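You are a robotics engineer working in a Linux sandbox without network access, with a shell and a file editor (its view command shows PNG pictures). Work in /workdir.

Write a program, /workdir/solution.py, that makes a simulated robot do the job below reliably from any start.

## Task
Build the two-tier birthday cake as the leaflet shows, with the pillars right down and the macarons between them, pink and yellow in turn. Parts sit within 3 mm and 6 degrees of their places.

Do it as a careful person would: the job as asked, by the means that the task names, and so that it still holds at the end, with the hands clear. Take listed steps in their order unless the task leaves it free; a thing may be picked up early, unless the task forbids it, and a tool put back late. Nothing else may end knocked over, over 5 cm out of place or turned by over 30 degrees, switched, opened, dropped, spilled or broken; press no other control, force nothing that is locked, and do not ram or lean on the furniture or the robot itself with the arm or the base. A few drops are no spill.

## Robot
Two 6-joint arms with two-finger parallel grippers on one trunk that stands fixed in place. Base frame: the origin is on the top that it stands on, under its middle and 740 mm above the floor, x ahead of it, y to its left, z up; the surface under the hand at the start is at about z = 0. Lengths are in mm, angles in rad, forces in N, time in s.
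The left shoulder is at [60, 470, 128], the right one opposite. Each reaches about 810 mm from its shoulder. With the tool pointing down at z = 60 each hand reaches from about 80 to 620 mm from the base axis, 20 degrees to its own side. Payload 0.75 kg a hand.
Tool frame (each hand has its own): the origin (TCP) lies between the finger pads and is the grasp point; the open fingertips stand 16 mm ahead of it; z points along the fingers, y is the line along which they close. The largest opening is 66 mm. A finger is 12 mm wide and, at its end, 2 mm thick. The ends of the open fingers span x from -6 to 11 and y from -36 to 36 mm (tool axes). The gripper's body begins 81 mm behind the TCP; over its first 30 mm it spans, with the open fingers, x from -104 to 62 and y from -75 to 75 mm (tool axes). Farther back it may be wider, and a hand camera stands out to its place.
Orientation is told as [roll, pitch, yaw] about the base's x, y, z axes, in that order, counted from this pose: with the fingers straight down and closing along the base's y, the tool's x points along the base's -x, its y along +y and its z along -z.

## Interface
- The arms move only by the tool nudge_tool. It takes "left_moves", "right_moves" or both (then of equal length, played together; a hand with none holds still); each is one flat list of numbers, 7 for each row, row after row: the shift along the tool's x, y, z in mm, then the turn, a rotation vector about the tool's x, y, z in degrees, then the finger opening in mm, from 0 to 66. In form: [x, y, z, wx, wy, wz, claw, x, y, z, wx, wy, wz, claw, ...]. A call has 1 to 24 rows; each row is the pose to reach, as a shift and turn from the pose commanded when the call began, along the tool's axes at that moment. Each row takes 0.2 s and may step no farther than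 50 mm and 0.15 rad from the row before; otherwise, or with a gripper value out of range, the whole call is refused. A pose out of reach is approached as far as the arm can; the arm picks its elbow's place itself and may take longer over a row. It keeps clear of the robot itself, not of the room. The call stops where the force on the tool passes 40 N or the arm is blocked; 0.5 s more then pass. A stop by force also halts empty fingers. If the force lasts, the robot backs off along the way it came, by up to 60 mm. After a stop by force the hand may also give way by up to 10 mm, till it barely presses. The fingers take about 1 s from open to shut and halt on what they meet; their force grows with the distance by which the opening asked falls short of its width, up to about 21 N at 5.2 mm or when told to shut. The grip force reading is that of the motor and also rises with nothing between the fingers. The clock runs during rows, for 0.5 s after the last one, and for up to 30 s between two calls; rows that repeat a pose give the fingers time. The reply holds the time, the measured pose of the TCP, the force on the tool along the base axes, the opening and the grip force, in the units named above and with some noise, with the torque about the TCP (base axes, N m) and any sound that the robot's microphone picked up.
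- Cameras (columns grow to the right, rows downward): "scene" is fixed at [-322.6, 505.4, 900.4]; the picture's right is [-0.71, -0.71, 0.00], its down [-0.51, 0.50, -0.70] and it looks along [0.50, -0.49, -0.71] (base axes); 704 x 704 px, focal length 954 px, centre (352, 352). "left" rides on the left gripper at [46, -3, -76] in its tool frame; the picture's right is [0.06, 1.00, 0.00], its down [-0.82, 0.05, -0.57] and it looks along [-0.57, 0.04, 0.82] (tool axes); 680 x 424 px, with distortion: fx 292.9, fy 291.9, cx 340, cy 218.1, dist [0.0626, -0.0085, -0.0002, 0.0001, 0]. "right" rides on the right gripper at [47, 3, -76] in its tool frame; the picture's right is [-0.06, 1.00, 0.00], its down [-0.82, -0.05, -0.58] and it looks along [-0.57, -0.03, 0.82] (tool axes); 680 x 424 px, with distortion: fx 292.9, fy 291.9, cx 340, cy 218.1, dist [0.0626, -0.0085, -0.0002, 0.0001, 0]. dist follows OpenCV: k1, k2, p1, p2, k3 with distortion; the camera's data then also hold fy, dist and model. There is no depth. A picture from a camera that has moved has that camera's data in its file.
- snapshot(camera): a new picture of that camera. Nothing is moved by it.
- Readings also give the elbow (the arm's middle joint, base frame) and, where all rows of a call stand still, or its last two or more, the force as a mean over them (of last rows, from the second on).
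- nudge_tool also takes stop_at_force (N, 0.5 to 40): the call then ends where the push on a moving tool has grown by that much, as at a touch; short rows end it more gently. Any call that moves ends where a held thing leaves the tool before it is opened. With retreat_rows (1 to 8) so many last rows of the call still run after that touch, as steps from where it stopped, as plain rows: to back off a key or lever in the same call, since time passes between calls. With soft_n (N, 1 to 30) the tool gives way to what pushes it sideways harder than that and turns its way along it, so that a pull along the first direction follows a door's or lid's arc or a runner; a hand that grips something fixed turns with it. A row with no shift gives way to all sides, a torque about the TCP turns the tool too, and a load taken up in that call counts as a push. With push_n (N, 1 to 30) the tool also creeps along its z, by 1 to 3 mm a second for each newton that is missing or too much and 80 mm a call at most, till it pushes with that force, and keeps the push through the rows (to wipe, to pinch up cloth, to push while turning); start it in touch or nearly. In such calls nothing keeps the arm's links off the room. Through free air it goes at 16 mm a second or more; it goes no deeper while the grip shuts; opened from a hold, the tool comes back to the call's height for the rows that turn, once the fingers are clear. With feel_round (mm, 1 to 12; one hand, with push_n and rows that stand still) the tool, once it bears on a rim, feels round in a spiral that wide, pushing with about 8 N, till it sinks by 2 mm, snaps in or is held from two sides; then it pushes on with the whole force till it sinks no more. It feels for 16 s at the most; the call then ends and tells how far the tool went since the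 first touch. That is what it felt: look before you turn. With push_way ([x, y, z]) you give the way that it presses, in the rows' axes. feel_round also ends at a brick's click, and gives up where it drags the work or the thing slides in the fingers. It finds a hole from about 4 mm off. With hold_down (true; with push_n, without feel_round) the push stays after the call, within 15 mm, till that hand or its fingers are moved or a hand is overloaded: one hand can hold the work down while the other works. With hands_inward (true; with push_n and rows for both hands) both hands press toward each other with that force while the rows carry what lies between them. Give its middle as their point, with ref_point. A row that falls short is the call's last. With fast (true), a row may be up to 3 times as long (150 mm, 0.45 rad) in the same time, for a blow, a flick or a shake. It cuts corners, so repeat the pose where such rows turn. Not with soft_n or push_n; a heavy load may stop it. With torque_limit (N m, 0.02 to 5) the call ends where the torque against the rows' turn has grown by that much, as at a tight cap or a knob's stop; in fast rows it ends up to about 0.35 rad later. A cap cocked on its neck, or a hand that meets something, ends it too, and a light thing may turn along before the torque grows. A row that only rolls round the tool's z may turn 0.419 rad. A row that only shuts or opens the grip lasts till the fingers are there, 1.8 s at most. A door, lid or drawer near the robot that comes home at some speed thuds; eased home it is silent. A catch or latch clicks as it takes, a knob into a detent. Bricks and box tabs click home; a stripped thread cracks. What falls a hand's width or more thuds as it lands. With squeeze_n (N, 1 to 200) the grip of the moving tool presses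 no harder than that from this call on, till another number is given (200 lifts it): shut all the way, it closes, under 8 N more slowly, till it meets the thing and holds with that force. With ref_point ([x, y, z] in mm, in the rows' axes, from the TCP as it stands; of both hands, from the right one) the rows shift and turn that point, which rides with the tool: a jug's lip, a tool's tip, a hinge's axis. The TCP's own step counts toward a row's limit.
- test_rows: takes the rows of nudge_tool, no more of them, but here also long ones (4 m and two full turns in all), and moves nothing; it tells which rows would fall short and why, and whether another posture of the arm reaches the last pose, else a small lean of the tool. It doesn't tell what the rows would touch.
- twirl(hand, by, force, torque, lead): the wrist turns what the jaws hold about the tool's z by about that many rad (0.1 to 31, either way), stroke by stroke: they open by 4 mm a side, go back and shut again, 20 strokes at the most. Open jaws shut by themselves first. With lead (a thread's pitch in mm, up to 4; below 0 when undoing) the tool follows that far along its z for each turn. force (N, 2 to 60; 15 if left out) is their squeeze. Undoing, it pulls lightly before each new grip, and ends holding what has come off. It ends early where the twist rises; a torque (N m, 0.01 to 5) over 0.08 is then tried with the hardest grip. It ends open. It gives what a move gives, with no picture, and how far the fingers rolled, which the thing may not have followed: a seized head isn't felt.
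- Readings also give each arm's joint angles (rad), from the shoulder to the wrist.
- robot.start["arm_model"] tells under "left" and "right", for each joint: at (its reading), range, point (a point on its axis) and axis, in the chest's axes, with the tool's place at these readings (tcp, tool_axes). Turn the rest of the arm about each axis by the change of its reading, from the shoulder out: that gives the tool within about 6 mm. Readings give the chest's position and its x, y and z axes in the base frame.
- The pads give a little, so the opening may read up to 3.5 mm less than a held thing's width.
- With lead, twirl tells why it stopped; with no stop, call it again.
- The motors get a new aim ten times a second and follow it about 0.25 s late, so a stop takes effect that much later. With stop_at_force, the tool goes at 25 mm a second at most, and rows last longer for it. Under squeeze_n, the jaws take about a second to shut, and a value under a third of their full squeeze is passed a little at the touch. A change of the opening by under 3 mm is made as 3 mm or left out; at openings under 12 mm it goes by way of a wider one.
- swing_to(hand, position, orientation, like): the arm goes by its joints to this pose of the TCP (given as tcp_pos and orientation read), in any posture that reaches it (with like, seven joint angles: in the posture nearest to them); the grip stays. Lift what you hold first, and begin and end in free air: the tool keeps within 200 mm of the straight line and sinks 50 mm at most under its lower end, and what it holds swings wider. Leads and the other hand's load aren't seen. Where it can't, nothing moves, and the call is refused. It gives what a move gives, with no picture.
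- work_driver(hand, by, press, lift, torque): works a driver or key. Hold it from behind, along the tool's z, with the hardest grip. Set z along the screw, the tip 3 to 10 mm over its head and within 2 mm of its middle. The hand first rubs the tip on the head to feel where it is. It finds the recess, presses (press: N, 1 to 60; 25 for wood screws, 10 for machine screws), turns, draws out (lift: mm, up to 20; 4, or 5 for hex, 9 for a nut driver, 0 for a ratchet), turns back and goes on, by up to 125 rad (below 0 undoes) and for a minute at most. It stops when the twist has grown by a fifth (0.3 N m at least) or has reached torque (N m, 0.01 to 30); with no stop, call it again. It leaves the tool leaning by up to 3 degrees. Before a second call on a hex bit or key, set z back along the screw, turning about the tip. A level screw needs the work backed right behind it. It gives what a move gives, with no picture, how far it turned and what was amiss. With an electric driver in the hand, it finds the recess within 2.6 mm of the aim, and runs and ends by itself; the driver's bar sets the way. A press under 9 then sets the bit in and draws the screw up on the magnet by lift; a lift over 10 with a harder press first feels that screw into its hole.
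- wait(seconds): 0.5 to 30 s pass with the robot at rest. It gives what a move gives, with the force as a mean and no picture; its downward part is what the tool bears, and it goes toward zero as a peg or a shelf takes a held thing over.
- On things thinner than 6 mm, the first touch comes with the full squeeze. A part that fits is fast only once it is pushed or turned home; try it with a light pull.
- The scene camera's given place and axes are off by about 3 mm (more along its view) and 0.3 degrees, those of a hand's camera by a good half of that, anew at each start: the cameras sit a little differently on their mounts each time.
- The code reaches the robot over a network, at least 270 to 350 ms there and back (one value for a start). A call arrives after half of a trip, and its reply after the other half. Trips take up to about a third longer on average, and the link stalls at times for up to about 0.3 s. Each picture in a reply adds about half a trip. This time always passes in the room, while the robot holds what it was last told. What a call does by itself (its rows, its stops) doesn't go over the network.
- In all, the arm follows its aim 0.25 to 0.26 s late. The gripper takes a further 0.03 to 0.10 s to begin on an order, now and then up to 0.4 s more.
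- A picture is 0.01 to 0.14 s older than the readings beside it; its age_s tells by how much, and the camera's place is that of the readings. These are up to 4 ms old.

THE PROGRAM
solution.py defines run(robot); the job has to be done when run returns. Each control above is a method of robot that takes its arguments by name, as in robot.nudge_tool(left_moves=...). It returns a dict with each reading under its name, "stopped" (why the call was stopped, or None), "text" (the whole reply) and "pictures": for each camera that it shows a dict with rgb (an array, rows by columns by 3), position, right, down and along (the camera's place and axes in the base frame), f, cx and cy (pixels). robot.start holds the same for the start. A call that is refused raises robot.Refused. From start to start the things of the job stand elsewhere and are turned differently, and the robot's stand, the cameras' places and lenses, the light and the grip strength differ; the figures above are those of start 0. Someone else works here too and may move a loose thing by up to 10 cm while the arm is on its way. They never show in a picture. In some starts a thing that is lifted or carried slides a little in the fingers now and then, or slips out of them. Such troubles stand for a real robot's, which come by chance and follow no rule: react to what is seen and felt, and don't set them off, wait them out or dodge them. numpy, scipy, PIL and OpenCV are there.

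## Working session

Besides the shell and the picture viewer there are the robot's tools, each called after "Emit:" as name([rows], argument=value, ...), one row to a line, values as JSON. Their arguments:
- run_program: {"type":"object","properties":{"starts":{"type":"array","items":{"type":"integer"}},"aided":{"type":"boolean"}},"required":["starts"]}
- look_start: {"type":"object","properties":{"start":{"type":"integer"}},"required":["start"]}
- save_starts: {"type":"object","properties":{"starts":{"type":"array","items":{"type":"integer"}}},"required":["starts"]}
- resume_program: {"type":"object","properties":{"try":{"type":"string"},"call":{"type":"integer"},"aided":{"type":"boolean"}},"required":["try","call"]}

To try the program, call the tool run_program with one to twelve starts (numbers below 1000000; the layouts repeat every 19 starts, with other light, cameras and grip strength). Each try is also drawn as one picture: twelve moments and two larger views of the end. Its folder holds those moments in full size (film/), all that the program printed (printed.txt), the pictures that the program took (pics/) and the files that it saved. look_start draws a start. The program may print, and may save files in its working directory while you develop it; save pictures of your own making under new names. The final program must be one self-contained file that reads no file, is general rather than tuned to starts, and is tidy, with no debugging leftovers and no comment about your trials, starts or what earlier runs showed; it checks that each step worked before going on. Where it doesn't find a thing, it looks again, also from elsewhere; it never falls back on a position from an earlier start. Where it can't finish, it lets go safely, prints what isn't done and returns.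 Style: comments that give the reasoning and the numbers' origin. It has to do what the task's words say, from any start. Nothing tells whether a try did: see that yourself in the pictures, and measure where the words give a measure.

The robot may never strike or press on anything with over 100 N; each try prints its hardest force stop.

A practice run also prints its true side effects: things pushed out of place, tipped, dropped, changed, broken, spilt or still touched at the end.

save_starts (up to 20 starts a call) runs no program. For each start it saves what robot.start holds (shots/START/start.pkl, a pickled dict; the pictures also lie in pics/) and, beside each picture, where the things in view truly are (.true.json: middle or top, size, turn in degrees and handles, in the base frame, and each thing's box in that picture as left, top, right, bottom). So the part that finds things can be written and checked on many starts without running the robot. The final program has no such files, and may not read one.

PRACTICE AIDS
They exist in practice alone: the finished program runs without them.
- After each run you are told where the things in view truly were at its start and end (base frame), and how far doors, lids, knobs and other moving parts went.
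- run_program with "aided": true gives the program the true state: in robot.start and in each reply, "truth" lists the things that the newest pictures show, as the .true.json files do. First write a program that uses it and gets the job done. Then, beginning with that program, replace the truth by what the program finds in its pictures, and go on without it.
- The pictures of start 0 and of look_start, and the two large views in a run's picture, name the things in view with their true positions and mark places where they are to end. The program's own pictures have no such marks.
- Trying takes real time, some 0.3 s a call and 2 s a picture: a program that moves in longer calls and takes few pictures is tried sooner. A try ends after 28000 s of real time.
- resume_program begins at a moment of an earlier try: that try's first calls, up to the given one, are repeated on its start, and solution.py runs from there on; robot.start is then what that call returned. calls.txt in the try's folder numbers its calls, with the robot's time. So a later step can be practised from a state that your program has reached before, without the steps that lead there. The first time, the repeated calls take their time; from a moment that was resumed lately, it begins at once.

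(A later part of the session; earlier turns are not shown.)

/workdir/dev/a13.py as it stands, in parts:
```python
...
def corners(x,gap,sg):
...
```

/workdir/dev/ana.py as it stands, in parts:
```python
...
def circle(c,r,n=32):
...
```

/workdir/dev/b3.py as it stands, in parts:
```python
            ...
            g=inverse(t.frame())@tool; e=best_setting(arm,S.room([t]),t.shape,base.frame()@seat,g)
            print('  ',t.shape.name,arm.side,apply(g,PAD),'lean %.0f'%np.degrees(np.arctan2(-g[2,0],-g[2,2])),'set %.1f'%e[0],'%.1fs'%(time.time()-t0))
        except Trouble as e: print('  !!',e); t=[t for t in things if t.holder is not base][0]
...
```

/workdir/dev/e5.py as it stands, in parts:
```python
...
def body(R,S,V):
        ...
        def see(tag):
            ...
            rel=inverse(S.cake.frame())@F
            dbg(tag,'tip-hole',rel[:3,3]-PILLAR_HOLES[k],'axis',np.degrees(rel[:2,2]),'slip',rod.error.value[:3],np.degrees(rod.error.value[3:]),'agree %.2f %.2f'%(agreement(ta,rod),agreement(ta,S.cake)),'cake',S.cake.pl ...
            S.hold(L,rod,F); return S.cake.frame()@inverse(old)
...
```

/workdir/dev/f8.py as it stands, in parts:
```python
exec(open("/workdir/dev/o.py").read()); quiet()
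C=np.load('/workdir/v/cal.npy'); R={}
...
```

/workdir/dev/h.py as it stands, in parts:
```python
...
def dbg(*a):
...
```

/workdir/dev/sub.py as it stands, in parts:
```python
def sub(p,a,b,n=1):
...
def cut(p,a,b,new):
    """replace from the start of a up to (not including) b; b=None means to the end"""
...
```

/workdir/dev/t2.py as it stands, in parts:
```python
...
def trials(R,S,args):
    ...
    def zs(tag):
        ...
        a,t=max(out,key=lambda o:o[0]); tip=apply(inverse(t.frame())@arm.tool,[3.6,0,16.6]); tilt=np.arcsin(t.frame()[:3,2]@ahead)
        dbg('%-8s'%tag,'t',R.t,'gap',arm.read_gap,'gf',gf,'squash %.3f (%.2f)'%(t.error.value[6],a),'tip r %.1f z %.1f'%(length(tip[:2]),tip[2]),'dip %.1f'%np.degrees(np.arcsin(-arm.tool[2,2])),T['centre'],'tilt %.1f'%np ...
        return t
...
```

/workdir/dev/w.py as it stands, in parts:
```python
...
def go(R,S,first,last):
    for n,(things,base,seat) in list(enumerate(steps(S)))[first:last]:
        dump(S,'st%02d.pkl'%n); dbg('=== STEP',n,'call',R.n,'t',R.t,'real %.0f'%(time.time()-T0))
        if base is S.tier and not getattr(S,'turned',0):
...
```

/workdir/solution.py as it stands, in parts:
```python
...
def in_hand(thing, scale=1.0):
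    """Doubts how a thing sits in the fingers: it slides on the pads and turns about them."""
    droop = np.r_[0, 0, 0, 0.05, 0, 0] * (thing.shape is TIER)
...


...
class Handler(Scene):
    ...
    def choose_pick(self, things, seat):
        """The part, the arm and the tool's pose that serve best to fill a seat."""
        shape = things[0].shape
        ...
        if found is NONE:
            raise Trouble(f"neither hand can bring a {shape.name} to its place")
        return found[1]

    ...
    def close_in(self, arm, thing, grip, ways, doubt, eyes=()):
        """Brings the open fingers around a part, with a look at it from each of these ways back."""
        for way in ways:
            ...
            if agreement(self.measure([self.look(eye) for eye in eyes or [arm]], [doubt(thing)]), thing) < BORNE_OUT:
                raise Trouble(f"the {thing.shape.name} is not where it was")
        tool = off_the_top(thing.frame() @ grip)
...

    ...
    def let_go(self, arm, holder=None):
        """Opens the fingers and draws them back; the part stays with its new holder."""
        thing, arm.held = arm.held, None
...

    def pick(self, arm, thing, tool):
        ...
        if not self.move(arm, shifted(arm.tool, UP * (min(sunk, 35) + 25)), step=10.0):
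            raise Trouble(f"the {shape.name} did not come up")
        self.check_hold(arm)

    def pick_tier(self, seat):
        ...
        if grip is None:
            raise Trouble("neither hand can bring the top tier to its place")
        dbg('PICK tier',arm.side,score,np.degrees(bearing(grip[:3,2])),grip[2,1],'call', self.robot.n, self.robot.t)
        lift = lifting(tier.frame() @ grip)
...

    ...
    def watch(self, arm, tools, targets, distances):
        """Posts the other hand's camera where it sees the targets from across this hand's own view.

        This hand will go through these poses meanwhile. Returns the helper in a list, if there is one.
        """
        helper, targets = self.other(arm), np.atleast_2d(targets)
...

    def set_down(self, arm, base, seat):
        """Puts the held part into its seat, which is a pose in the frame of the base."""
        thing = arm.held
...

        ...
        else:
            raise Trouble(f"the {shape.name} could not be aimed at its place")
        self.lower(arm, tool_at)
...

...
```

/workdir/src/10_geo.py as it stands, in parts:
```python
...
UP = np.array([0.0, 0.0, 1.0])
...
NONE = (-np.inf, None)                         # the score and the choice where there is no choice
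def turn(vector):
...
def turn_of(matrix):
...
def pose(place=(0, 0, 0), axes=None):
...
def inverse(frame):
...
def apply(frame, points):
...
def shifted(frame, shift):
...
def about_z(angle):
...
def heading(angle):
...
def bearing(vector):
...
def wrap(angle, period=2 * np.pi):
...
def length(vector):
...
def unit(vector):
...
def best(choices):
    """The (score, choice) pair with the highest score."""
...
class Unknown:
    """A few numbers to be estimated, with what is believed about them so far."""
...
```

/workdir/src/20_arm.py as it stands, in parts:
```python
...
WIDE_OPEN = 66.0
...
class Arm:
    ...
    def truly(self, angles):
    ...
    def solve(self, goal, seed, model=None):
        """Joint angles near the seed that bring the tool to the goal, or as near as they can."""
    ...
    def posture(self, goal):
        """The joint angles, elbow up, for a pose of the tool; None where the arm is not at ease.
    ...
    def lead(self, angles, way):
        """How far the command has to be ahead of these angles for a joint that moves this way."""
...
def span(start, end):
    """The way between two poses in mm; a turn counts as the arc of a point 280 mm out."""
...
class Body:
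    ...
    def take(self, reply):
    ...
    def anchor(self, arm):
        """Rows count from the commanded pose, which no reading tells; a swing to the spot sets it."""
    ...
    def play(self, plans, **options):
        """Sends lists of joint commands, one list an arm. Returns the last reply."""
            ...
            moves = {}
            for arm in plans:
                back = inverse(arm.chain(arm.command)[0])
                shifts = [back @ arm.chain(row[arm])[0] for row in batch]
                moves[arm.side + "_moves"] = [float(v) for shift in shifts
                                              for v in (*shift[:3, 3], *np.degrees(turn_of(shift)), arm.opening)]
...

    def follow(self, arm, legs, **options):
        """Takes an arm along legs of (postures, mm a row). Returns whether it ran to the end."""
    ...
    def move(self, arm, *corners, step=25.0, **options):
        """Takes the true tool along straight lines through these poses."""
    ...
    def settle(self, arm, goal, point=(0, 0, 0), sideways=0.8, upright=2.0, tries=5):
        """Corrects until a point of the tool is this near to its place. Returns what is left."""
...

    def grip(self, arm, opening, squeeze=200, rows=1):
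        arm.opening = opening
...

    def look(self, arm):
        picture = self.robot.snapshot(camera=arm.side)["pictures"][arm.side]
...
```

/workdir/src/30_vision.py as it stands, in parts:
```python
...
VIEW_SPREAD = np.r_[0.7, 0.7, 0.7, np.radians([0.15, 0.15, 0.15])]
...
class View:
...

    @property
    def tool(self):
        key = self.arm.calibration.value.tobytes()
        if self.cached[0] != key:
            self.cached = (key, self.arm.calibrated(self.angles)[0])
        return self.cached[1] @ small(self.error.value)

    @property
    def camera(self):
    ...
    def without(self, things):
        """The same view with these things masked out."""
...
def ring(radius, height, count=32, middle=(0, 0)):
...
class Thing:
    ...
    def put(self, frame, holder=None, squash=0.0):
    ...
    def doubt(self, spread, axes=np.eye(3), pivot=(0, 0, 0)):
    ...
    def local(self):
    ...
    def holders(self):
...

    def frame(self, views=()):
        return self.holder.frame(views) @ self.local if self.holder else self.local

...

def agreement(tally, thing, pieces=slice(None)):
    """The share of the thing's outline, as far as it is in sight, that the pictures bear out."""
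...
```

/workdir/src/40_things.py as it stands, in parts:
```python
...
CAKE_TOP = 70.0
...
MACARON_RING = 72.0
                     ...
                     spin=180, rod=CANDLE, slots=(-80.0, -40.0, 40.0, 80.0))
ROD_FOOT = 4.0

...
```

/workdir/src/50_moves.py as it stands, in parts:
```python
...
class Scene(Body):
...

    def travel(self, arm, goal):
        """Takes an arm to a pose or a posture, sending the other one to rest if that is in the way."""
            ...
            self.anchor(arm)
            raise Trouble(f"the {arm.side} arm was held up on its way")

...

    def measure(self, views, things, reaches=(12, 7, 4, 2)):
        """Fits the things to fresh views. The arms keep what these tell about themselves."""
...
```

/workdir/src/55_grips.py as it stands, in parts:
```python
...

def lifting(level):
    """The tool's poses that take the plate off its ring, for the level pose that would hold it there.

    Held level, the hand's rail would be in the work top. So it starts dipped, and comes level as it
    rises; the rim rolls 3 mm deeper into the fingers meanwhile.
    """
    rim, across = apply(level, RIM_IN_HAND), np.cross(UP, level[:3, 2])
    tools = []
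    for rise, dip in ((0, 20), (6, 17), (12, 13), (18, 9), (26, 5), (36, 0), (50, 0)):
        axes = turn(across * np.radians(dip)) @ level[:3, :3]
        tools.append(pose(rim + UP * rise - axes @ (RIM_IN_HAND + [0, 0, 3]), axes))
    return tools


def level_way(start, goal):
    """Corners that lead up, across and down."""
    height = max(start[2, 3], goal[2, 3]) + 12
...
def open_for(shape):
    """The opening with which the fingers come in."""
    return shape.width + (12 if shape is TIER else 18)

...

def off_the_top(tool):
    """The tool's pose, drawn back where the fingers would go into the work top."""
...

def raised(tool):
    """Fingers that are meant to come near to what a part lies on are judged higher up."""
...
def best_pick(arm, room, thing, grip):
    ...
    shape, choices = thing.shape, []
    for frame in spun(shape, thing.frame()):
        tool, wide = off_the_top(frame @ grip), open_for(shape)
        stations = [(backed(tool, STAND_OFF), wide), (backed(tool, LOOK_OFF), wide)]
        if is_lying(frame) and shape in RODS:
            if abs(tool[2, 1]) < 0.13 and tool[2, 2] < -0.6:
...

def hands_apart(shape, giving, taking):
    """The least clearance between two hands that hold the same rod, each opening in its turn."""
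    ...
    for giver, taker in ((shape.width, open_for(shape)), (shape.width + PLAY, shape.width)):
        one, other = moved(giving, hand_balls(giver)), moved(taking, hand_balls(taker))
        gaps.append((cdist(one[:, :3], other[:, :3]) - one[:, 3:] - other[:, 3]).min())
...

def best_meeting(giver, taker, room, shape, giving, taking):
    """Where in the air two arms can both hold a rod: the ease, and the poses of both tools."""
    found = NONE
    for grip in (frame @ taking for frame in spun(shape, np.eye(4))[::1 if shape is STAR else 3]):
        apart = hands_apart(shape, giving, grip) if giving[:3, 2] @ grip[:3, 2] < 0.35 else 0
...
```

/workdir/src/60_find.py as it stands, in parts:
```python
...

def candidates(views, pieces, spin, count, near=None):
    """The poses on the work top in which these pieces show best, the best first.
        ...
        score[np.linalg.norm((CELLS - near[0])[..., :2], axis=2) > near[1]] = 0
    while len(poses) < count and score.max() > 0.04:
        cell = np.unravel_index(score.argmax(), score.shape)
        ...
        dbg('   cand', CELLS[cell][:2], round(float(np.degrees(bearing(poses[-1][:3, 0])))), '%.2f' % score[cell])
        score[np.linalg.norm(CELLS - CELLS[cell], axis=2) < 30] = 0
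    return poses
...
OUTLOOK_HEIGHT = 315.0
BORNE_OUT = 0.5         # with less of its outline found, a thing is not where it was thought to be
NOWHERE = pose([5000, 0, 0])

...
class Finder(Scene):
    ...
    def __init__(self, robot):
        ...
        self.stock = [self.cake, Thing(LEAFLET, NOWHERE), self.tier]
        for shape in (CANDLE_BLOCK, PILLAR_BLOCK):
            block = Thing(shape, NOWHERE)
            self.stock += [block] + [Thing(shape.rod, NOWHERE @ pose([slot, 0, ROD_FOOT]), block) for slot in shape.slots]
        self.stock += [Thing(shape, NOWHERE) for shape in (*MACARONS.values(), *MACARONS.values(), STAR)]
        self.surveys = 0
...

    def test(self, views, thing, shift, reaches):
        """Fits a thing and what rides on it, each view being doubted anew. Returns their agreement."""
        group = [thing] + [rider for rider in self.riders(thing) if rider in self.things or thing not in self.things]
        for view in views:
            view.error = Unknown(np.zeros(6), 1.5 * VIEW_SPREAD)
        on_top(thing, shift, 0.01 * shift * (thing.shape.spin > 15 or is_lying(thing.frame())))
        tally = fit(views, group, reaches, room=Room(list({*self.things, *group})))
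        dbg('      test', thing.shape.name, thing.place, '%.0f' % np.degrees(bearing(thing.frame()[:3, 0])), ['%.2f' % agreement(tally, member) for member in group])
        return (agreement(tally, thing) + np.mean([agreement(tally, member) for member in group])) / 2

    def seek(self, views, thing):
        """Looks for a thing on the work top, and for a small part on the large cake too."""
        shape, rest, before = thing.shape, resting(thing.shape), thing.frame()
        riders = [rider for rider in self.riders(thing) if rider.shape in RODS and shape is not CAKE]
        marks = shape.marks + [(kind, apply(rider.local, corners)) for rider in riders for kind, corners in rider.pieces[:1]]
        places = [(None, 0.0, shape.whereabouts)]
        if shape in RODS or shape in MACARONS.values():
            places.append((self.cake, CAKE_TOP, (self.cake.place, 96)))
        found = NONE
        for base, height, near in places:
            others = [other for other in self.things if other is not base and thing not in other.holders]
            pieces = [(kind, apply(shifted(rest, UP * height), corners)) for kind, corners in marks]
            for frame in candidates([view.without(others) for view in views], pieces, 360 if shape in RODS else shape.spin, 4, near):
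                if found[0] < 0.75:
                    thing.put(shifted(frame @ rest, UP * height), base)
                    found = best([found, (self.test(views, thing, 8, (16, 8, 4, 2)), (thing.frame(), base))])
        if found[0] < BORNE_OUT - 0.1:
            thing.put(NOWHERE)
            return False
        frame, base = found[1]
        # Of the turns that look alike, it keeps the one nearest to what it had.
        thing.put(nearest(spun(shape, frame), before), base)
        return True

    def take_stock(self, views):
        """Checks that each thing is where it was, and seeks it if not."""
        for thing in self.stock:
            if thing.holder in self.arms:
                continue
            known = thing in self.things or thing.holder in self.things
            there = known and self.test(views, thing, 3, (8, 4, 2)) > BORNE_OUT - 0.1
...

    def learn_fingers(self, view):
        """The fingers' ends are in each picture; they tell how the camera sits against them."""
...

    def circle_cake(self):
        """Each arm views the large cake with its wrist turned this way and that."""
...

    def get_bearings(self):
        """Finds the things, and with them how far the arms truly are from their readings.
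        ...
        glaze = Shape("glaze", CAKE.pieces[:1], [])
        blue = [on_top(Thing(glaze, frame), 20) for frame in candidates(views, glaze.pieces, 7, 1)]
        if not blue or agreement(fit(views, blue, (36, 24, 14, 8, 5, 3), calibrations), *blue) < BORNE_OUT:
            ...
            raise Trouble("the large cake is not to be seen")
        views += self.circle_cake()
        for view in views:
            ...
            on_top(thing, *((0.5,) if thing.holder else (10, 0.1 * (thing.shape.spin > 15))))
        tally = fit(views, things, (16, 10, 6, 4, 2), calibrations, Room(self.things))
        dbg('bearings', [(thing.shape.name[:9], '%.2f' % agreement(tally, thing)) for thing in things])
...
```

```bash
cd /workdir && python3 - <<'E'
import sys; sys.path.insert(0,'/workdir/dev')
from sub import *
# ---- arm: anchor after a stop, keep the squeeze limit on opening
sub('src/20_arm.py','''                for arm in plans:
                    arm.command = arm.angles + arm.lead(arm.angles, 0 * arm.way)
                break
''','''                dbg('   STOPPED', reply['stopped'], self.robot.n)
                for arm in plans:
                    self.anchor(arm)
                break
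''')
cut('src/20_arm.py','    def grip(self, arm','    def look(','''    def grip(self, arm, opening, rows=1, **options):
        """Works the fingers alone. A limit on their squeeze lasts until another is given."""
        arm.opening = opening
        return self.play({arm: [arm.command] * rows}, **options)

''')
# ---- moves
cut('src/50_moves.py','    def travel(self, arm, goal):','    def measure(','''    def travel(self, arm, goal, priority=True):
        """Takes an arm to a pose or a posture. With priority it sends the other to rest if that is in the way."""
        arm.bias = np.zeros(6)
        if goal.ndim == 2:
            tool, seed = goal, arm.posture(goal)
            goal = arm.solve(tool, self.rest_posture(arm) if seed is None else seed)
            if span(arm.truly(goal)[0], tool) > 3 or goal[4] < 0.15:
                raise Trouble(f"the {arm.side} arm does not reach there")
        other, there = self.other(arm), self.balls(arm, goal)
        for _ in range(2):
            room = self.room(balls=coarse(self.balls(other)))
            legs = self.route(arm, goal, room) if room.gap(there) > min(self.room().gap(there) - 1, 12) else None
            if legs is not None or not priority:
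                break
            self.rest(other, priority=False)
        if legs is None or arm.keeps_level:
            raise Trouble(f"the {arm.side} arm has no free way")
        if not self.follow(arm, legs) or length(arm.tool[:3, 3] - arm.truly(goal)[0][:3, 3]) > 25:
            self.anchor(arm)
            raise Trouble(f"the {arm.side} arm was held up on its way")

    def try_travel(self, arm, goal, priority=True):
        try:
            self.travel(arm, goal, priority)
        except Trouble as trouble:
            dbg('   (no travel)', trouble)
            return False
        return True

    def rest(self, arm, priority=True):
        if np.abs(arm.angles - self.rest_posture(arm)).max() > 0.1 and not arm.keeps_level:
            self.travel(arm, self.rest_posture(arm), priority)

    def post(self, arm, targets, liking, distances, busy=None):
        """Takes an arm to where it sees the targets, as well liked by `liking(line of sight)` as can be.

        `busy` is balls that the other arm will take up meanwhile. Returns whether there was a place.
        """
        targets = np.atleast_2d(targets)
        choices = []
        for distance, yaw, lean in itertools.product(distances, np.radians(range(-180, 180, 15)), (0, 0.2, 0.4, 0.6, 0.8)):
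            tool = aimed(arm, targets[0], distance, yaw, lean)
            angles = arm.posture(tool)
            if angles is not None:
                eye = apply(tool, arm.camera[:3, 3])
                effort = 0.15 * np.abs(angles - arm.angles).max() + 0.004 * distance + 0.2 * abs(angles[3])
                choices.append((effort - liking(unit(targets[0] - eye)), angles, eye))
        room = self.room(balls=None if busy is None else coarse(busy))

        def serves(angles, eye):
            if room.gap(self.balls(arm, angles)) < TRAVEL_GAP + 6 or not room.in_sight(eye, targets).all():
                return False
            return busy is None or (cdist(np.linspace(targets[0], eye, 30)[1:], busy[:, :3]) - busy[:, 3]).min() > 0

        posts = (angles for _, angles, eye in sorted(choices, key=lambda choice: choice[0]) if serves(angles, eye))
        return any(self.try_travel(arm, angles, busy is None) for angles in itertools.islice(posts, 0, 12, 3))

''')
sub('src/20_arm.py','''    def frame(self, views=()):
        """The tool's pose as''','''    @property
    def keeps_level(self):
        """The top tier only hangs in the fingers; an arm that has it must not swing about."""
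        return self.held is not None and self.held.shape is TIER

    def frame(self, views=()):
        """The tool's pose as''')
cut('src/50_moves.py','    def measure(',None,'''    def fit(self, views, things, reaches, also=()):
        """Fits things to views, leaving out what is hidden, and the holes that have a rod in them."""
        for thing in things:
            rods = [other.local[:2, 3] for other in self.things if other.holder is thing and other.local[2, 3] < 30]
            thing.pieces = [(kind, corners) for kind, corners in thing.shape.pieces
                            if kind != "sponge" or all(length(corners.mean(axis=0)[:2] - rod) > 6 for rod in rods)]
        return fit(views, things, reaches, also, Room(list(dict.fromkeys(self.things + things))))

    def measure(self, views, things, reaches=(12, 7, 4, 2)):
        """Fits things to views from where the arms are. These keep what the views tell about them."""
        tally = self.fit(views, things, reaches)
        for view in views:
            view.arm.bias = view.error.value.copy()
        return tally


''')
# ---- grips
cut('src/55_grips.py','def lifting(level):','def level_way','''def lifting(level):
    """The tool's poses that take the plate off its ring, for the level pose that would hold it there.

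    Held level, the hand's rail would be in the work top. So it starts dipped, and comes level as it
    rises; the rim rolls 2 mm deeper into the fingers meanwhile. The fingers shut 1.5 mm above the
    rim's middle, so that the lower one meets the plate first and the upper one cannot tip it.
    """
    rim, across = apply(level, RIM_IN_HAND), np.cross(UP, level[:3, 2])
    tools = []
    for rise, dip in ((0, 20), (6, 17), (12, 13), (18, 9), (26, 5), (40, 0)):
        axes = turn(across * np.radians(dip)) @ level[:3, :3]
        tools.append(pose(rim + UP * (rise + 1.5) - axes @ (RIM_IN_HAND + [0, 0, 1.75]), axes))
    return tools


''')
sub('src/55_grips.py','return shape.width + (12 if shape is TIER else 18)','return shape.width + (11.5 if shape is TIER else 18)')
cut('src/55_grips.py','def off_the_top(tool):','def raised(','''def taking(thing, grip):
    """The tool's pose for a grip, drawn back where the fingers would go into what the part lies on."""
    tool, level = thing.frame() @ grip, CAKE_TOP if thing.holder and thing.holder.shape is CAKE else 0.0
    return backed(tool, max(0.0, level + 0.5 - lowest_finger(tool)) / max(-tool[2, 2], 0.3))


''')
sub('src/55_grips.py','''    for frame in spun(shape, thing.frame()):
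        tool, wide = off_the_top(frame @ grip), open_for(shape)
''','''    for frame in spun(shape, np.eye(4)):
        tool, wide = taking(thing, frame @ grip), open_for(shape)
''')
sub('src/55_grips.py','if is_lying(frame) and shape in RODS:','if is_lying(thing.frame()):')
sub('src/55_grips.py','def hands_apart(shape, giving, taking):','def hands_apart(shape, giving, getting):')
sub('src/55_grips.py','moved(taking, hand_balls(taker))','moved(getting, hand_balls(taker))')
sub('src/55_grips.py','def best_meeting(giver, taker, room, shape, giving, taking):','def best_meeting(giver, taker, room, shape, giving, getting):')
sub('src/55_grips.py','for grip in (frame @ taking for frame','for grip in (frame @ getting for frame')
# ---- finder
cut('src/60_find.py','    def test(self','    def learn_fingers','''    def test(self, views, thing, shift, reaches):
        """Fits a thing and what rides on it, each view being doubted anew. Returns how well they agree."""
        group = [thing] + [rider for rider in self.riders(thing) if rider in self.things or thing not in self.things]
        for view in views:
            view.error = Unknown(np.zeros(6), 1.5 * VIEW_SPREAD)
        on_top(thing, shift, 0.01 * shift * (thing.shape.spin > 15 or is_lying(thing.frame())))
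        tally = self.fit(views, group, reaches)
        # What is known and hidden is taken to be still there.
        scores = [agreement(tally, member, BORNE_OUT * (member in self.things)) for member in group]
        dbg('      test', thing.shape.name, thing.place, '%.0f' % np.degrees(bearing(thing.frame()[:3, 0])), np.round(scores, 2))
        return (scores[0] + np.mean(scores)) / 2

    def sightings(self, views, thing):
        """Where a thing may be: on the work top, or a small part on the large cake. Poses and holders."""
        shape, rest = thing.shape, resting(thing.shape)
        marks = shape.marks + [(rod.pieces[0][0], apply(rod.local, rod.pieces[0][1]))
                               for rod in self.riders(thing) if shape in BLOCKS]
        places = [(None, rest, shape.whereabouts)]
        if shape in RODS or shape in MACARONS.values():
            places.append((self.cake, shifted(rest, UP * CAKE_TOP), (self.cake.place, 96)))
        for base, rest, near in places:
            others = [other for other in self.things if other is not base and thing not in other.holders]
            pieces = [(kind, apply(rest, corners)) for kind, corners in marks]
            for frame in candidates([view.without(others) for view in views], pieces, 360 if shape in RODS else shape.spin, near):
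                yield frame @ rest, base

    def take_stock(self, views):
        """Checks that each thing is where it was, and seeks it if that is in doubt."""
        for thing in self.stock:
            if thing.holder in self.arms:
                continue
            found, before = NONE, thing.frame()
            if thing in self.things or thing.holder in self.things:
                # A part that was put somewhere is far more likely there than anywhere else.
                score = self.test(views, thing, 3, (8, 4, 2)) + 0.25 * (thing.holder is not None)
                found = (score, (thing.frame(), thing.holder))
            self.things = [other for other in self.things if other is not thing]
            squash = thing.error.value[6]
            for frame, base in self.sightings(views, thing) if found[0] < SURELY else ():
                thing.put(frame, base)
                score = self.test(views, thing, 8, (16, 8, 4, 2))
                # Of the turns that look alike, it keeps the one nearest to what it had.
                found = best([found, (score, (nearest(spun(thing.shape, thing.frame()), before), base))])
                if found[0] >= SURELY:
                    break
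            if found[0] > BORNE_OUT:
                thing.put(*found[1], squash)
                self.things.append(thing)
            else:
                dbg('   LOST', thing.shape.name, found[0])
                thing.put(NOWHERE)
        if self.tier in self.things and self.tier.holder is None:
            self.riser.put(shifted(self.tier.frame(), -UP * RISER_TOP))
            self.things = list(dict.fromkeys(self.things + [self.riser]))

''')
cut('src/60_find.py','    def circle_cake(self):','    def get_bearings','''    def circle(self, target, slants, distances):
        """Views of a point by both arms, at these (swing, tilt) from each shoulder's way to it and from above."""
        views = []
        for arm, (swing, tilt) in itertools.product(self.arms, slants):
            wanted = heading(bearing(target - arm.shoulder) + swing) * np.sin(tilt) - UP * np.cos(tilt)
            if self.post(arm, target, lambda sight: 12 * sight @ wanted, distances):
                views.append(self.look(arm))
        return views

''')
sub('src/60_find.py','views += self.circle_cake()','''slants = (0, 0.8), (-1.2, 0.6), (1.2, 0.6), (0, 0.3), (0.6, 0.5), (-0.6, 1.0)
        views += self.circle(self.cake.place + UP * (CAKE_TOP + 5), slants, (230, 280))''')
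sub('src/60_find.py','tally = fit(views, things, (16, 10, 6, 4, 2), calibrations, Room(self.things))','tally = self.fit(views, things, (16, 10, 6, 4, 2), calibrations)')
sub('src/60_find.py','candidates(views, glaze.pieces, 7, 1)]','candidates(views, glaze.pieces, 7)[:1]]')
sub('src/60_find.py','def candidates(views, pieces, spin, count, near=None):','def candidates(views, pieces, spin, near=None):')
sub('src/60_find.py','while len(poses) < count and score.max() > 0.04:','while len(poses) < 6 and score.max() > max(0.05, 0.4 * top):')
sub('src/60_find.py','''    while len(poses) < 6''','''    top = score.max()
    while len(poses) < 6''')
sub('src/60_find.py','axis=2) < 30] = 0','axis=2) < 20] = 0')
sub('src/60_find.py','''BORNE_OUT = 0.5         # with less of its outline found, a thing is not where it was thought to be
''','''# Of a thing's outline some 80 % is found where it truly is, and under a third where it is not.
BORNE_OUT, SURELY = 0.42, 0.72
''')
sub('src/60_find.py','for shape in (CANDLE_BLOCK, PILLAR_BLOCK):','for shape in BLOCKS:')
sub('src/60_find.py','(*MACARONS.values(), *MACARONS.values(), STAR)','(STAR, *MACARONS.values(), *MACARONS.values())')
sub('src/40_things.py','ROD_FOOT = 4.0','BLOCKS = (CANDLE_BLOCK, PILLAR_BLOCK)\nROD_FOOT = 4.0')
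cut('src/30_vision.py','def agreement(',None,'''def agreement(tally, thing, unseen=0.0):
    """The share of a thing's outline in sight that the pictures bear out; `unseen` if little is in sight."""
    in_sight, borne_out = np.sum([np.sum(pair, axis=1) for (seen, _), pair in tally.items() if seen is thing], axis=0)
    return (borne_out + unseen * max(20 - in_sight, 0)) / max(in_sight, 20)


''')
E
cat > src/70_skills.py <<'E'
# ------------------------------------------------------------------------------------------------
# Handling
# ------------------------------------------------------------------------------------------------

IN_HAND = np.r_[2.5, 0.6, 2.5, 0.02, 0.06, 0.02]       # in the tool's axes: the pads centre a thing in y
WIDE_VIEW = (290, 340, 400)      # from this far a camera has all of a cake in its picture
NEAR_VIEW = (150, 190, 240, 300)
# N of squeeze. Cake and macarons dent from 7 N on, and the limit is passed by a newton or two.
SQUEEZES = {TIER: 5.0, **dict.fromkeys(MACARONS.values(), 4.0), **dict.fromkeys(RODS, 200.0)}
CARRIED_SQUASH = 0.19   # the tier is this much lower while it hangs in the fingers, and springs back
MOST_DROOP = 10.0       # degrees; to make up for more, the hand would have to reach into the macarons


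def in_hand(thing, scale=1.0):
    """Doubts how a thing sits in the fingers: it slides on the pads and turns about them."""
    extra = np.r_[0, 0, 0, 0.05, 0, 0] if thing.shape is TIER else np.r_[0, 0, 0, 0.04, 0, 0.04] * (thing.shape is STAR)
    return thing.doubt(IN_HAND * scale + extra, thing.holder.tool[:3, :3], apply(inverse(thing.local), PAD))


def mismatch(thing, frame, seat):
    """How far a part's pose is from its seat: its middle sideways and upward in mm, and its turn in degrees."""
    offset, middle = inverse(seat) @ frame, UP * thing.shape.spike
    shift = apply(offset, middle) - middle
    twist = wrap(np.degrees(bearing(offset[:3, 0])), thing.shape.spin) if thing.shape.spin > 15 else 0
    return length(shift[:2]), shift[2], np.hypot(np.degrees(np.arccos(min(offset[2, 2], 1))), twist)


def seat_on(base, seat):
    """A seat's pose in the base frame; it sinks with its base's squash."""
    return shifted(base.frame() @ seat, -UP * base.error.value[6] * (TIER_TOP - 8))


class Handler(Finder):
    """Takes parts and sets them down, looking at each step."""

    def choose_pick(self, things, seat):
        """The part, the arm and the tool's pose that serve best to fill a seat."""
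        shape = things[0].shape
        grips = sorted(grips_of(shape), key=lambda grip: -firmness(shape, grip))
        room, rooms = self.room(things), {thing: self.room([thing]) for thing in things}
        settings, found = [], NONE
        near, far = sorted(self.arms, key=lambda arm: length(arm.shoulder - things[0].place))
        for (arm, detour), grip in itertools.product(((near, 0), (far, 2)), grips):
            merit = firmness(shape, grip) - detour
            if found[0] < ENOUGH_GAP - 1.5 + merit:
                setting = best_setting(arm, room, shape, seat, grip)[0]
                settings.append((setting + merit, arm, grip))
                for thing in things if setting + merit > found[0] else ():
                    picking, tool = best_pick(arm, rooms[thing], thing, grip)
                    found = best([found, (min(setting, picking) + merit, (thing, arm, tool))])
        if found[0] < -2 and shape in RODS:
            # No hand can both take and set it, so one has to pass it to the other.
            for setting, taker, getting in sorted(settings, key=lambda choice: -choice[0])[:5]:
                giver = self.other(taker)
                for giving, thing in itertools.product(grips, things):
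                    if setting - 4 > found[0] and abs((apply(giving, PAD) - apply(getting, PAD))[2]) > 13:
                        picking, tool = best_pick(giver, rooms[thing], thing, giving)
                        if picking - 4 > found[0]:
                            meeting = best_meeting(giver, taker, room, shape, giving, getting)[0]
                            found = best([found, (min(setting, picking, meeting) - 4, (thing, giver, tool))])
        if found is NONE:
            raise Trouble(f"neither hand can bring a {shape.name} to its place")
        dbg('   choice %.1f' % found[0])
        return found[1]

    def watch(self, arm, tools, targets, distances):
        """Posts the other hand's camera where it sees the targets from across this hand's own view.

        This hand will go through these poses meanwhile. Returns the arms whose cameras see the work.
        """
        helper, targets = self.other(arm), np.atleast_2d(targets)
        postures = [angles for angles in map(arm.posture, tools) if angles is not None]
        busy = np.vstack([self.balls(arm)] + [arm_balls(arm, angles, 40) for angles in postures])
        own = heading(bearing(targets[0] - apply(tools[-1], arm.camera[:3, 3])))
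        helper.opening = WIDE_OPEN
        if self.post(helper, targets, lambda sight: 2 * abs(np.cross(sight, own)[2]) - 2 * abs(sight[2] + 0.6), distances, busy):
            return [arm, helper]
        dbg('   NO HELPER')
        self.rest(helper, priority=False)
        return [arm]

    # Taking and letting go

    def close_in(self, arm, thing, grip, ways, eyes):
        """Brings the open fingers around a part, with a look at it from each of these ways back."""
        for way in ways:
            self.move(arm, backed(taking(thing, grip), way))
            on_top(thing, 3.0, 0.03 * (thing.shape is TIER or is_lying(thing.frame())))
            if agreement(self.measure([self.look(eye) for eye in eyes], [thing]), thing) < BORNE_OUT:
                self.move(arm, backed(arm.tool, max(STAND_OFF - way, 1)))
                raise Trouble(f"the {thing.shape.name} is not where it was")
        tool = taking(thing, grip)
        self.move(arm, tool, step=8.0)
        self.settle(arm, tool, PAD, sideways=1.2, upright=1.5, tries=2)
        dbg('   around', apply(tool, PAD) - apply(arm.tool, PAD), self.robot.near(thing))

    def holds(self, arm, shape):
        """The pads and soft parts give, and the fingers stand wider behind their ends."""
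        return 0.35 * shape.width < arm.read_gap < shape.width + 4

    def shut_on(self, arm, thing):
        self.grip(arm, 0, squeeze_n=SQUEEZES[thing.shape])
        if not self.holds(arm, thing.shape):
            dbg('   shut at', arm.read_gap)
            self.grip(arm, open_for(thing.shape))
            self.move(arm, backed(arm.tool, STAND_OFF), step=12.0)
            raise Trouble(f"the fingers did not get the {thing.shape.name}")
        thing.put(thing.frame(), arm)
        arm.held = thing

    def let_go(self, arm, holder=None):
        """Opens the fingers and draws them back; the part stays with its new holder."""
        thing, arm.held = arm.held, None
        if thing.holder is arm:
            thing.put(thing.frame(), holder)
        self.grip(arm, thing.shape.width + PLAY)
        self.move(arm, backed(arm.tool, OFF_THE_PLATE if thing.shape is TIER else STAND_OFF), step=12.0)

    def gauge(self, arm, eyes, others=()):
        """Measures how a part sits in the fingers, along with other things that are in view.

        Where it does not sit as it did, it is sought further down and swung round the pads.
        """
        thing, views = arm.held, [self.look(eye) for eye in eyes]
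        if not self.holds(arm, thing.shape):
            raise Trouble(f"the {thing.shape.name} has slipped out")
        was, squash, errors = thing.local, thing.error.value[6], [view.error for view in views]
        hinge, down = np.eye(3)[0 if thing.shape is TIER else 1], -arm.tool[2, :3] * [1, 0, 1]
        found = NONE
        for slide, swing in itertools.product((0, 10), (0, -0.2, 0.2, -0.45, 0.45)):
            for view, error in zip(views, errors):
                view.error = copy.deepcopy(error)
            thing.put(arm.tool @ pose(PAD + slide * down, turn(hinge * swing)) @ pose(-PAD) @ was, arm, squash)
            tally = self.fit(views, [in_hand(thing, 2.0)], (26, 14, 7, 4, 2))
            found = best([found, (agreement(tally, thing) - 0.1 * abs(swing) - 0.003 * slide, thing.local)])
            if found[0] > 0.6:
                break
        for view, error in zip(views, errors):
            view.error = error
        thing.put(arm.tool @ (found[1] if found[0] > 0.3 else was), arm, squash)
        tally = self.measure(views, [in_hand(thing), *others])
        dbg('      slip', apply(inverse(was) @ thing.local, apply(inverse(was), PAD)) - apply(inverse(was), PAD), np.degrees(turn_of(inverse(was) @ thing.local)), 'gap', arm.read_gap, 'tries', slide, swing)
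        if agreement(tally, thing) < 0.3:
            raise Trouble(f"the {thing.shape.name} is not to be seen in the fingers")
        return tally

    def pick(self, arm, thing, tool):
        shape, grip = thing.shape, inverse(thing.frame()) @ tool
        arm.opening = open_for(shape)
        self.travel(arm, backed(tool, LOOK_OFF))
        self.close_in(arm, thing, grip, (LOOK_OFF, STAND_OFF, 14.0), [arm])
        rise = 25 if is_lying(thing.frame()) else shape.spike + 20
        self.shut_on(arm, thing)
        if not self.move(arm, shifted(arm.tool, UP * rise), step=10.0):
            raise Trouble(f"the {shape.name} did not come up")
        self.gauge(arm, [arm])

    def pick_tier(self, seat):
        tier = self.tier
        room = self.room([tier])
        choices = [(best_carrying(arm, room, tier.frame(), seat), arm) for arm in self.arms]
        (score, grip), arm = max(choices, key=lambda choice: choice[0][0] - 0.005 * length(choice[1].shoulder - tier.place))
        if grip is None:
            raise Trouble("neither hand can bring the top tier to its place")
        dbg('PICK tier', arm.side, score, np.degrees(bearing((tier.frame() @ grip)[:3, 2])), grip[2, 1], 'call', self.robot.n, self.robot.t)
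        lift = lifting(tier.frame() @ grip)
        arm.opening = open_for(TIER)
        self.travel(arm, backed(lift[0], 70))
        eyes = self.watch(arm, [lift[0], lift[-1]], tier.place + UP * 52, WIDE_VIEW)
        self.close_in(arm, tier, inverse(tier.frame()) @ lift[0], (70, 30), eyes)
        stand = tier.frame()
        lift = lifting(stand @ grip)
        self.shut_on(arm, tier)
        # The grip tightens only slowly as the weight comes on it, so the lift is slow and has a pause.
        # The rolling rim can be mistaken for a slip, which stops a call; the gauge below tells.
        for stages in (lift[1:3], lift[3:]):
            for _ in range(3):
                if self.move(arm, *[tool for tool in stages if tool[2, 3] > arm.tool[2, 3] or tool is stages[-1]], step=3.0):
                    break
            self.take(self.robot.wait(seconds=1.5))
        tier.put(arm.tool @ inverse(grip), arm, CARRIED_SQUASH)
        self.gauge(arm, eyes)
        droop = np.degrees(np.arccos(min(tier.frame()[2, 2], 1)))
        dbg('   held droop %.1f squash %.3f' % (droop, tier.error.value[6]), self.robot.near(tier))
        if droop > MOST_DROOP:
            self.put_back(arm, [shifted(tool, (stand[:3, 3] - tier.place) * [1, 1, 0]) for tool in lift], stand)
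            raise Trouble("the top tier hung too far down")
        return arm

    def put_back(self, arm, lift, stand):
        """Undoes a lift. The fingers open half way down, for rolling back would wring the plate."""
        self.move(arm, *lift[:1:-1], step=4.0)
        arm.held = None
        self.tier.put(stand)
        self.grip(arm, 21)
        self.move(arm, *lift[1::-1], step=4.0)
        self.grip(arm, open_for(TIER))
        self.move(arm, backed(arm.tool, 70), step=8.0)

    def hand_over(self, giver, seat):
        thing, taker = giver.held, self.other(giver)
        shape, room, found = thing.shape, self.room(), NONE
        settings = [(best_setting(taker, room, shape, seat, grip)[0] + firmness(shape, grip), grip) for grip in grips_of(shape)]
        for setting, grip in sorted(settings, key=lambda choice: -choice[0]):
            if setting > found[0] and shape in RODS:
                meeting, tools = best_meeting(giver, taker, room, shape, inverse(thing.local), grip)
                found = best([found, (min(setting, meeting), tools)])
        if found is NONE:
            self.lay_aside(giver)
            raise Trouble(f"the {shape.name} cannot be set down as it is held")
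        giving, getting = found[1]
        grip = inverse(giving @ thing.local) @ getting
        dbg('HAND OVER %.1f' % found[0], giving[:3, 3], apply(grip, PAD), 'lean %.0f' % np.degrees(np.arctan2(length(grip[:2, 2]), -grip[2, 2])), 'call', self.robot.n)
        self.travel(giver, giving)
        self.gauge(giver, [giver])
        taker.opening = open_for(shape)
        self.travel(taker, backed(thing.frame() @ grip, LOOK_OFF), priority=False)
        for way in (LOOK_OFF, STAND_OFF, 16.0):
            self.move(taker, backed(thing.frame() @ grip, way))
            self.gauge(giver, self.arms)
        self.close_in(taker, thing, grip, (), ())
        self.shut_on(taker, thing)
        self.let_go(giver)
        self.gauge(taker, self.arms)
        self.rest(giver, priority=False)
        return taker

    # Setting down

    def lay_aside(self, arm):
        """Lowers a part onto a free spot of the work top, so that it does not fall when let go."""
        thing, side = arm.held, np.sign(arm.shoulder[1])
        room, found, balls = self.room(), NONE, thing_balls(thing.shape)
        for x, y, spin in itertools.product(range(120, 481, 40), range(80, 441, 40), range(-180, 180, 45)):
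            tool = pose([x, side * y, 0], about_z(np.radians(spin)) @ arm.tool[:3, :3])
            lowest = moved(tool, np.vstack([moved(thing.local, balls), hand_balls(thing.shape.width + PLAY)]))
            tool = shifted(tool, UP * (1 - (lowest[:, 2] - lowest[:, 3]).min()))
            around = room.distances(apply(tool @ thing.local, balls[:, :3])).min()
            if min(around, 110) > found[0]:
                fits = ease(arm, room, [(raised(tool), 40), (shifted(tool, 50 * UP), 40), (backed(tool, STAND_OFF), 40)])
                found = best([found, (min(around, 110) + fits - ENOUGH_GAP, tool)])
        if found is NONE or arm.keeps_level:
            raise Trouble(f"there is no place to lay the {thing.shape.name} aside")
        self.travel(arm, shifted(found[1], 50 * UP))
        self.move(arm, found[1], step=5.0)
        self.let_go(arm)

    def set_down(self, arm, base, seat):
        """Puts the held part into its seat, which is a pose in the frame of the base."""
        thing = arm.held
        shape = thing.shape
        if shape is TIER:
            frame = nearest(spun(shape, seat_on(base, seat)), thing.frame())
        else:
            frame = best_setting(arm, self.room(), shape, seat_on(base, seat), inverse(thing.local))[1]
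        seat = seat @ inverse(seat_on(base, seat)) @ frame

        def tool_at(rise):
            return shifted(seat_on(base, seat), UP * rise) @ inverse(thing.local)

        def miss():
            marks = [rod.doubt([0.7, 0.7, 0.3, 0.01, 0.01, 0]) for rod in self.riders(base) if rod.shape in RODS]
            tally = self.gauge(arm, eyes, [on_top(base, 2.0, 0.01), *marks])
            if agreement(tally, base) < BORNE_OUT:
                raise Trouble(f"the {base.shape.name} is not where it was")
            dbg('   miss', np.round(mismatch(thing, thing.frame(), seat_on(base, seat)), 2), 'agree %.2f %.2f' % (agreement(tally, thing), agreement(tally, base)), self.robot.near(thing))
            return mismatch(thing, thing.frame(), seat_on(base, seat))

        if shape is TIER:
            self.rest(self.other(arm), priority=False)
            if not self.move(arm, *level_way(arm.tool, tool_at(shape.spike + HOVER)), step=10.0):
                raise Trouble(f"the {arm.side} arm was held up on its way")
        else:
            self.travel(arm, tool_at(shape.spike + HOVER))
        rim = apply(frame, UP * shape.spike)
        if shape in RODS:
            targets = [rim + UP * 5, rim + UP * (HOVER + 5)]
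        else:
            targets = rim + np.vstack([[0, 0, 0], ring(18, 0, 6)]) + UP * (0 if shape is TIER else 25)
        eyes = self.watch(arm, [tool_at(shape.spike + HOVER), tool_at(0)], targets, WIDE_VIEW if shape is TIER else NEAR_VIEW)
        miss()
        # Each small move ends a little differently, so what is not good enough is tried again.
        for attempt in range(8):
            over = tool_at(shape.spike + 3.5)
            self.move(arm, over, step=6.0)
            self.settle(arm, over, thing.local[:3, 3], tries=3)
            tip = length((thing.place - seat_on(base, seat)[:3, 3])[:2])
            sideways, _, angle = miss()
            tip = length((thing.place - seat_on(base, seat)[:3, 3])[:2])
            if tip < 0.9 + 0.15 * attempt and angle < 2.0 + 0.2 * attempt and self.lower(arm, tool_at):
                sideways, rise, angle = miss()
                if rise > 0.8:
                    self.move(arm, tool_at(-1.0), step=3.0)
                if shape.spike or sideways < 1.2 + 0.15 * attempt:
                    break
        else:
            raise Trouble(f"the {shape.name} could not be aimed at its place")
        self.let_go(arm, base)
        thing.put(nearest(spun(shape, seat_on(base, seat)), base.frame()), base, 0.02 * (shape is TIER))
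        self.check_seats([self.look(eye) for eye in eyes], base, [thing])

    def lower(self, arm, tool_at):
        """Goes down in stages. The arm is soft, so it lags where the part is held up; then it goes back."""
        spike = arm.held.shape.spike
        rises = np.linspace(spike - 5, 2, int(spike / 20) + 2)[:-1] if spike else []
        for rise in (*rises, -0.5):
            before = arm.force
            free = self.move(arm, tool_at(rise), step=4.0)
            dbg('   lowered %.1f' % rise, arm.tool[:3, 3] - tool_at(rise)[:3, 3], arm.force - before)
            if not free or arm.tool[2, 3] - tool_at(rise)[2, 3] > (3.5 if rise > 0 else 6.0):
                self.move(arm, tool_at(spike + 6), step=5.0)
                return False
        return True

    def check_seats(self, views, base, things):
        """Measures how parts sit in their base. One that is not there is no longer known."""
        for thing in things:
            thing.doubt([2, 2, 2, 0.04, 0.04, 0.06 * (thing.shape.spin > 15)], pivot=UP * thing.shape.spike)
        tally = self.measure(views, [on_top(base, 1.5, 0.01), *things])
        for thing in things:
            dbg('   seated', thing.shape.name, thing.local[:3, 3], np.degrees(turn_of(thing.local)), 'squash %.3f' % thing.error.value[6], 'agree %.2f %.2f' % (agreement(tally, thing), agreement(tally, base)), self.robot.near(thing))
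            if agreement(tally, thing, BORNE_OUT) < 0.3:
                raise Trouble(f"a {thing.shape.name} is not where it was put")


E
cat > src/80_job.py <<'E'
# ------------------------------------------------------------------------------------------------
# The job
# ------------------------------------------------------------------------------------------------

SETBACKS = 14
# A part may be 3 mm and 6 degrees off. At first only two thirds of that is let pass, since the
# measuring errs too; a part that has been set more than once has to pass with more.
LEEWAYS = (0.66, 0.66, 0.8, 0.9, 1.0)


class Step:
    """One part of the leaflet's steps: what goes where on which cake."""

    def __init__(self, shape, base, place, spin=0.0):
        self.shape, self.base, self.seat = shape, base, pose(place - UP * shape.spike, about_z(spin))
        self.part, self.tries = None, 0

    @property
    def done(self):
        if self.part is None or self.part.holder is not self.base:
            return False
        sideways, rise, angle = mismatch(self.part, self.part.frame(), seat_on(self.base, self.seat))
        leeway = LEEWAYS[min(self.tries, len(LEEWAYS) - 1)]
        # Nothing can sit lower than its seat, and the tier rests on its pillars in one way only.
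        return np.hypot(sideways, max(rise, 0)) < 3 * leeway + 2 * (self.shape is TIER) and angle < 6 * leeway


class Builder(Handler):
    def __init__(self, robot):
        super().__init__(robot)
        self.steps, self.step = [], None

    def read_leaflet(self):
        """Pillars, macarons, top tier, star, candles. Of like parts the far ones go first, while the way is free."""
        def far_first(places, arm):
            return sorted(places, key=lambda place: -length(apply(self.cake.frame(), place) - arm.shoulder))

        steps = [Step(PILLAR, self.cake, hole) for hole in far_first(PILLAR_HOLES, self.left)]
        for place in far_first(ring(MACARON_RING, CAKE_TOP, 4), self.right):
            steps.append(Step(MACARONS["pink" if abs(place[1]) > 1 else "yellow"], self.cake, place))
        steps.append(Step(TIER, self.cake, UP * (CAKE_TOP - PILLAR.spike + PILLAR.long + TIER.spike)))
        steps.append(Step(STAR, self.tier, STAR_HOLE, np.pi / 2))
        return steps + [Step(CANDLE, self.tier, CANDLE_HOLES[k]) for k in (0, 3, 1, 2)]

    def next_step(self):
        """The first that is not done. What is under the top tier is out of reach once that is on."""
        if any(arm.held for arm in self.arms):
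            return self.step
        steps = [step for step in self.steps if step.base is self.tier or self.tier.holder is not self.cake]
        return next((step for step in steps if not step.done), None)

    def do(self, step):
        seat = seat_on(step.base, step.seat)
        arm = next((arm for arm in self.arms if arm.held), None)
        if arm is None:
            placed = [other.part for other in self.steps if other.done]
            parts = [thing for thing in self.things if thing.shape is step.shape and thing not in placed]
            if not parts or step.base not in self.things:
                raise Trouble(f"a {step.shape.name} or its place is not to be seen")
            if step.shape is TIER:
                arm = self.pick_tier(seat)
            else:
                # A part that is on the cake but not in its place would be in the way.
                thing, arm, tool = self.choose_pick([part for part in parts if part.holder is step.base] or parts, seat)
                dbg('PICK', thing.shape.name, arm.side, apply(inverse(thing.frame()) @ tool, PAD), 'lean %.0f' % np.degrees(np.arccos(-(inverse(thing.frame()) @ tool)[2, 2])), 'call', self.robot.n, self.robot.t)
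                self.pick(arm, thing, tool)
        if step.shape is not TIER and best_setting(arm, self.room(), step.shape, seat, inverse(arm.held.local)) is NONE:
            arm = self.hand_over(arm, seat)
        for other in self.steps:
            other.part = arm.held if other is step else None if other.part is arm.held else other.part
        self.set_down(arm, step.base, step.seat)
        step.tries += 1

    def inspect(self, base):
        parts = [step.part for step in self.steps if step.base is base]
        top = base.place + UP * (CAKE_TOP + 60 if base is self.cake else TIER_TOP + 100)
        self.check_seats(self.circle(top, ((-0.8, 0.6), (0.8, 0.6)), (190, 240, 290)), base, [part for part in parts if part])

    def work(self):
        """Does the steps in their order, with a look at all that is done before the top tier and at the end."""
        inspected = False
        while True:
            self.step = step = self.next_step()
            dbg('=== STEP', step and self.steps.index(step), 'call', self.robot.n, 't', self.robot.t, keep(self))
            if not inspected and (step is None or step.shape is TIER and self.tier.holder is None):
                self.inspect(self.tier if step is None else self.cake)
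                inspected = True
            elif step is None or step.tries > len(LEEWAYS):
                return
            else:
                self.do(step)
                inspected = False

    def recover(self):
        """After a setback: feels what the hands still hold, and looks at everything anew."""
        for arm in self.arms:
            self.anchor(arm)
            if arm.held and not self.holds(arm, arm.held.shape):
                self.things.remove(arm.held)
                arm.held.put(NOWHERE)
                arm.held = None
        for arm in self.arms:
            if arm.held and self.setbacks.count(self.step) > 2 and not arm.keeps_level:
                self.lay_aside(arm)
            if not arm.held:
                arm.opening = max(arm.opening, 30)
                self.rest(arm)
                arm.opening = WIDE_OPEN
        self.take_stock(self.survey())

    def build(self):
        self.setbacks = []
        while len(self.setbacks) < SETBACKS:
            try:
                if self.steps:
                    self.recover()
                else:
                    for arm in self.arms:
                        self.anchor(arm)
                    for arm in self.arms:
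                        self.rest(arm)
                    self.get_bearings()
                    self.steps = self.read_leaflet()
                return self.work()
            except (Trouble, self.robot.Refused) as trouble:
                print(f"Setback: {trouble}")
                dbg('!!! SETBACK', trouble, 'call', self.robot.n, 't', self.robot.t)
                self.setbacks.append(self.step)

    def leave(self):
        """Lets go of what is still held, takes the hands away and tells what is not done."""
        for arm in self.arms:
            try:
                if arm.held:
                    self.lay_aside(arm)
                self.rest(arm)
            except (Trouble, self.robot.Refused) as trouble:
                print(f"The {arm.side} hand is not clear: {trouble}")
        undone = [step.shape.name for step in self.steps if not step.done] if self.steps else ["everything"]
        print("Not done: " + ", ".join(undone) if undone else "The cake is built.")


def run(robot):
    builder = Builder(robot)
    builder.build()
    builder.leave()
E
```

```text
(no output)
```

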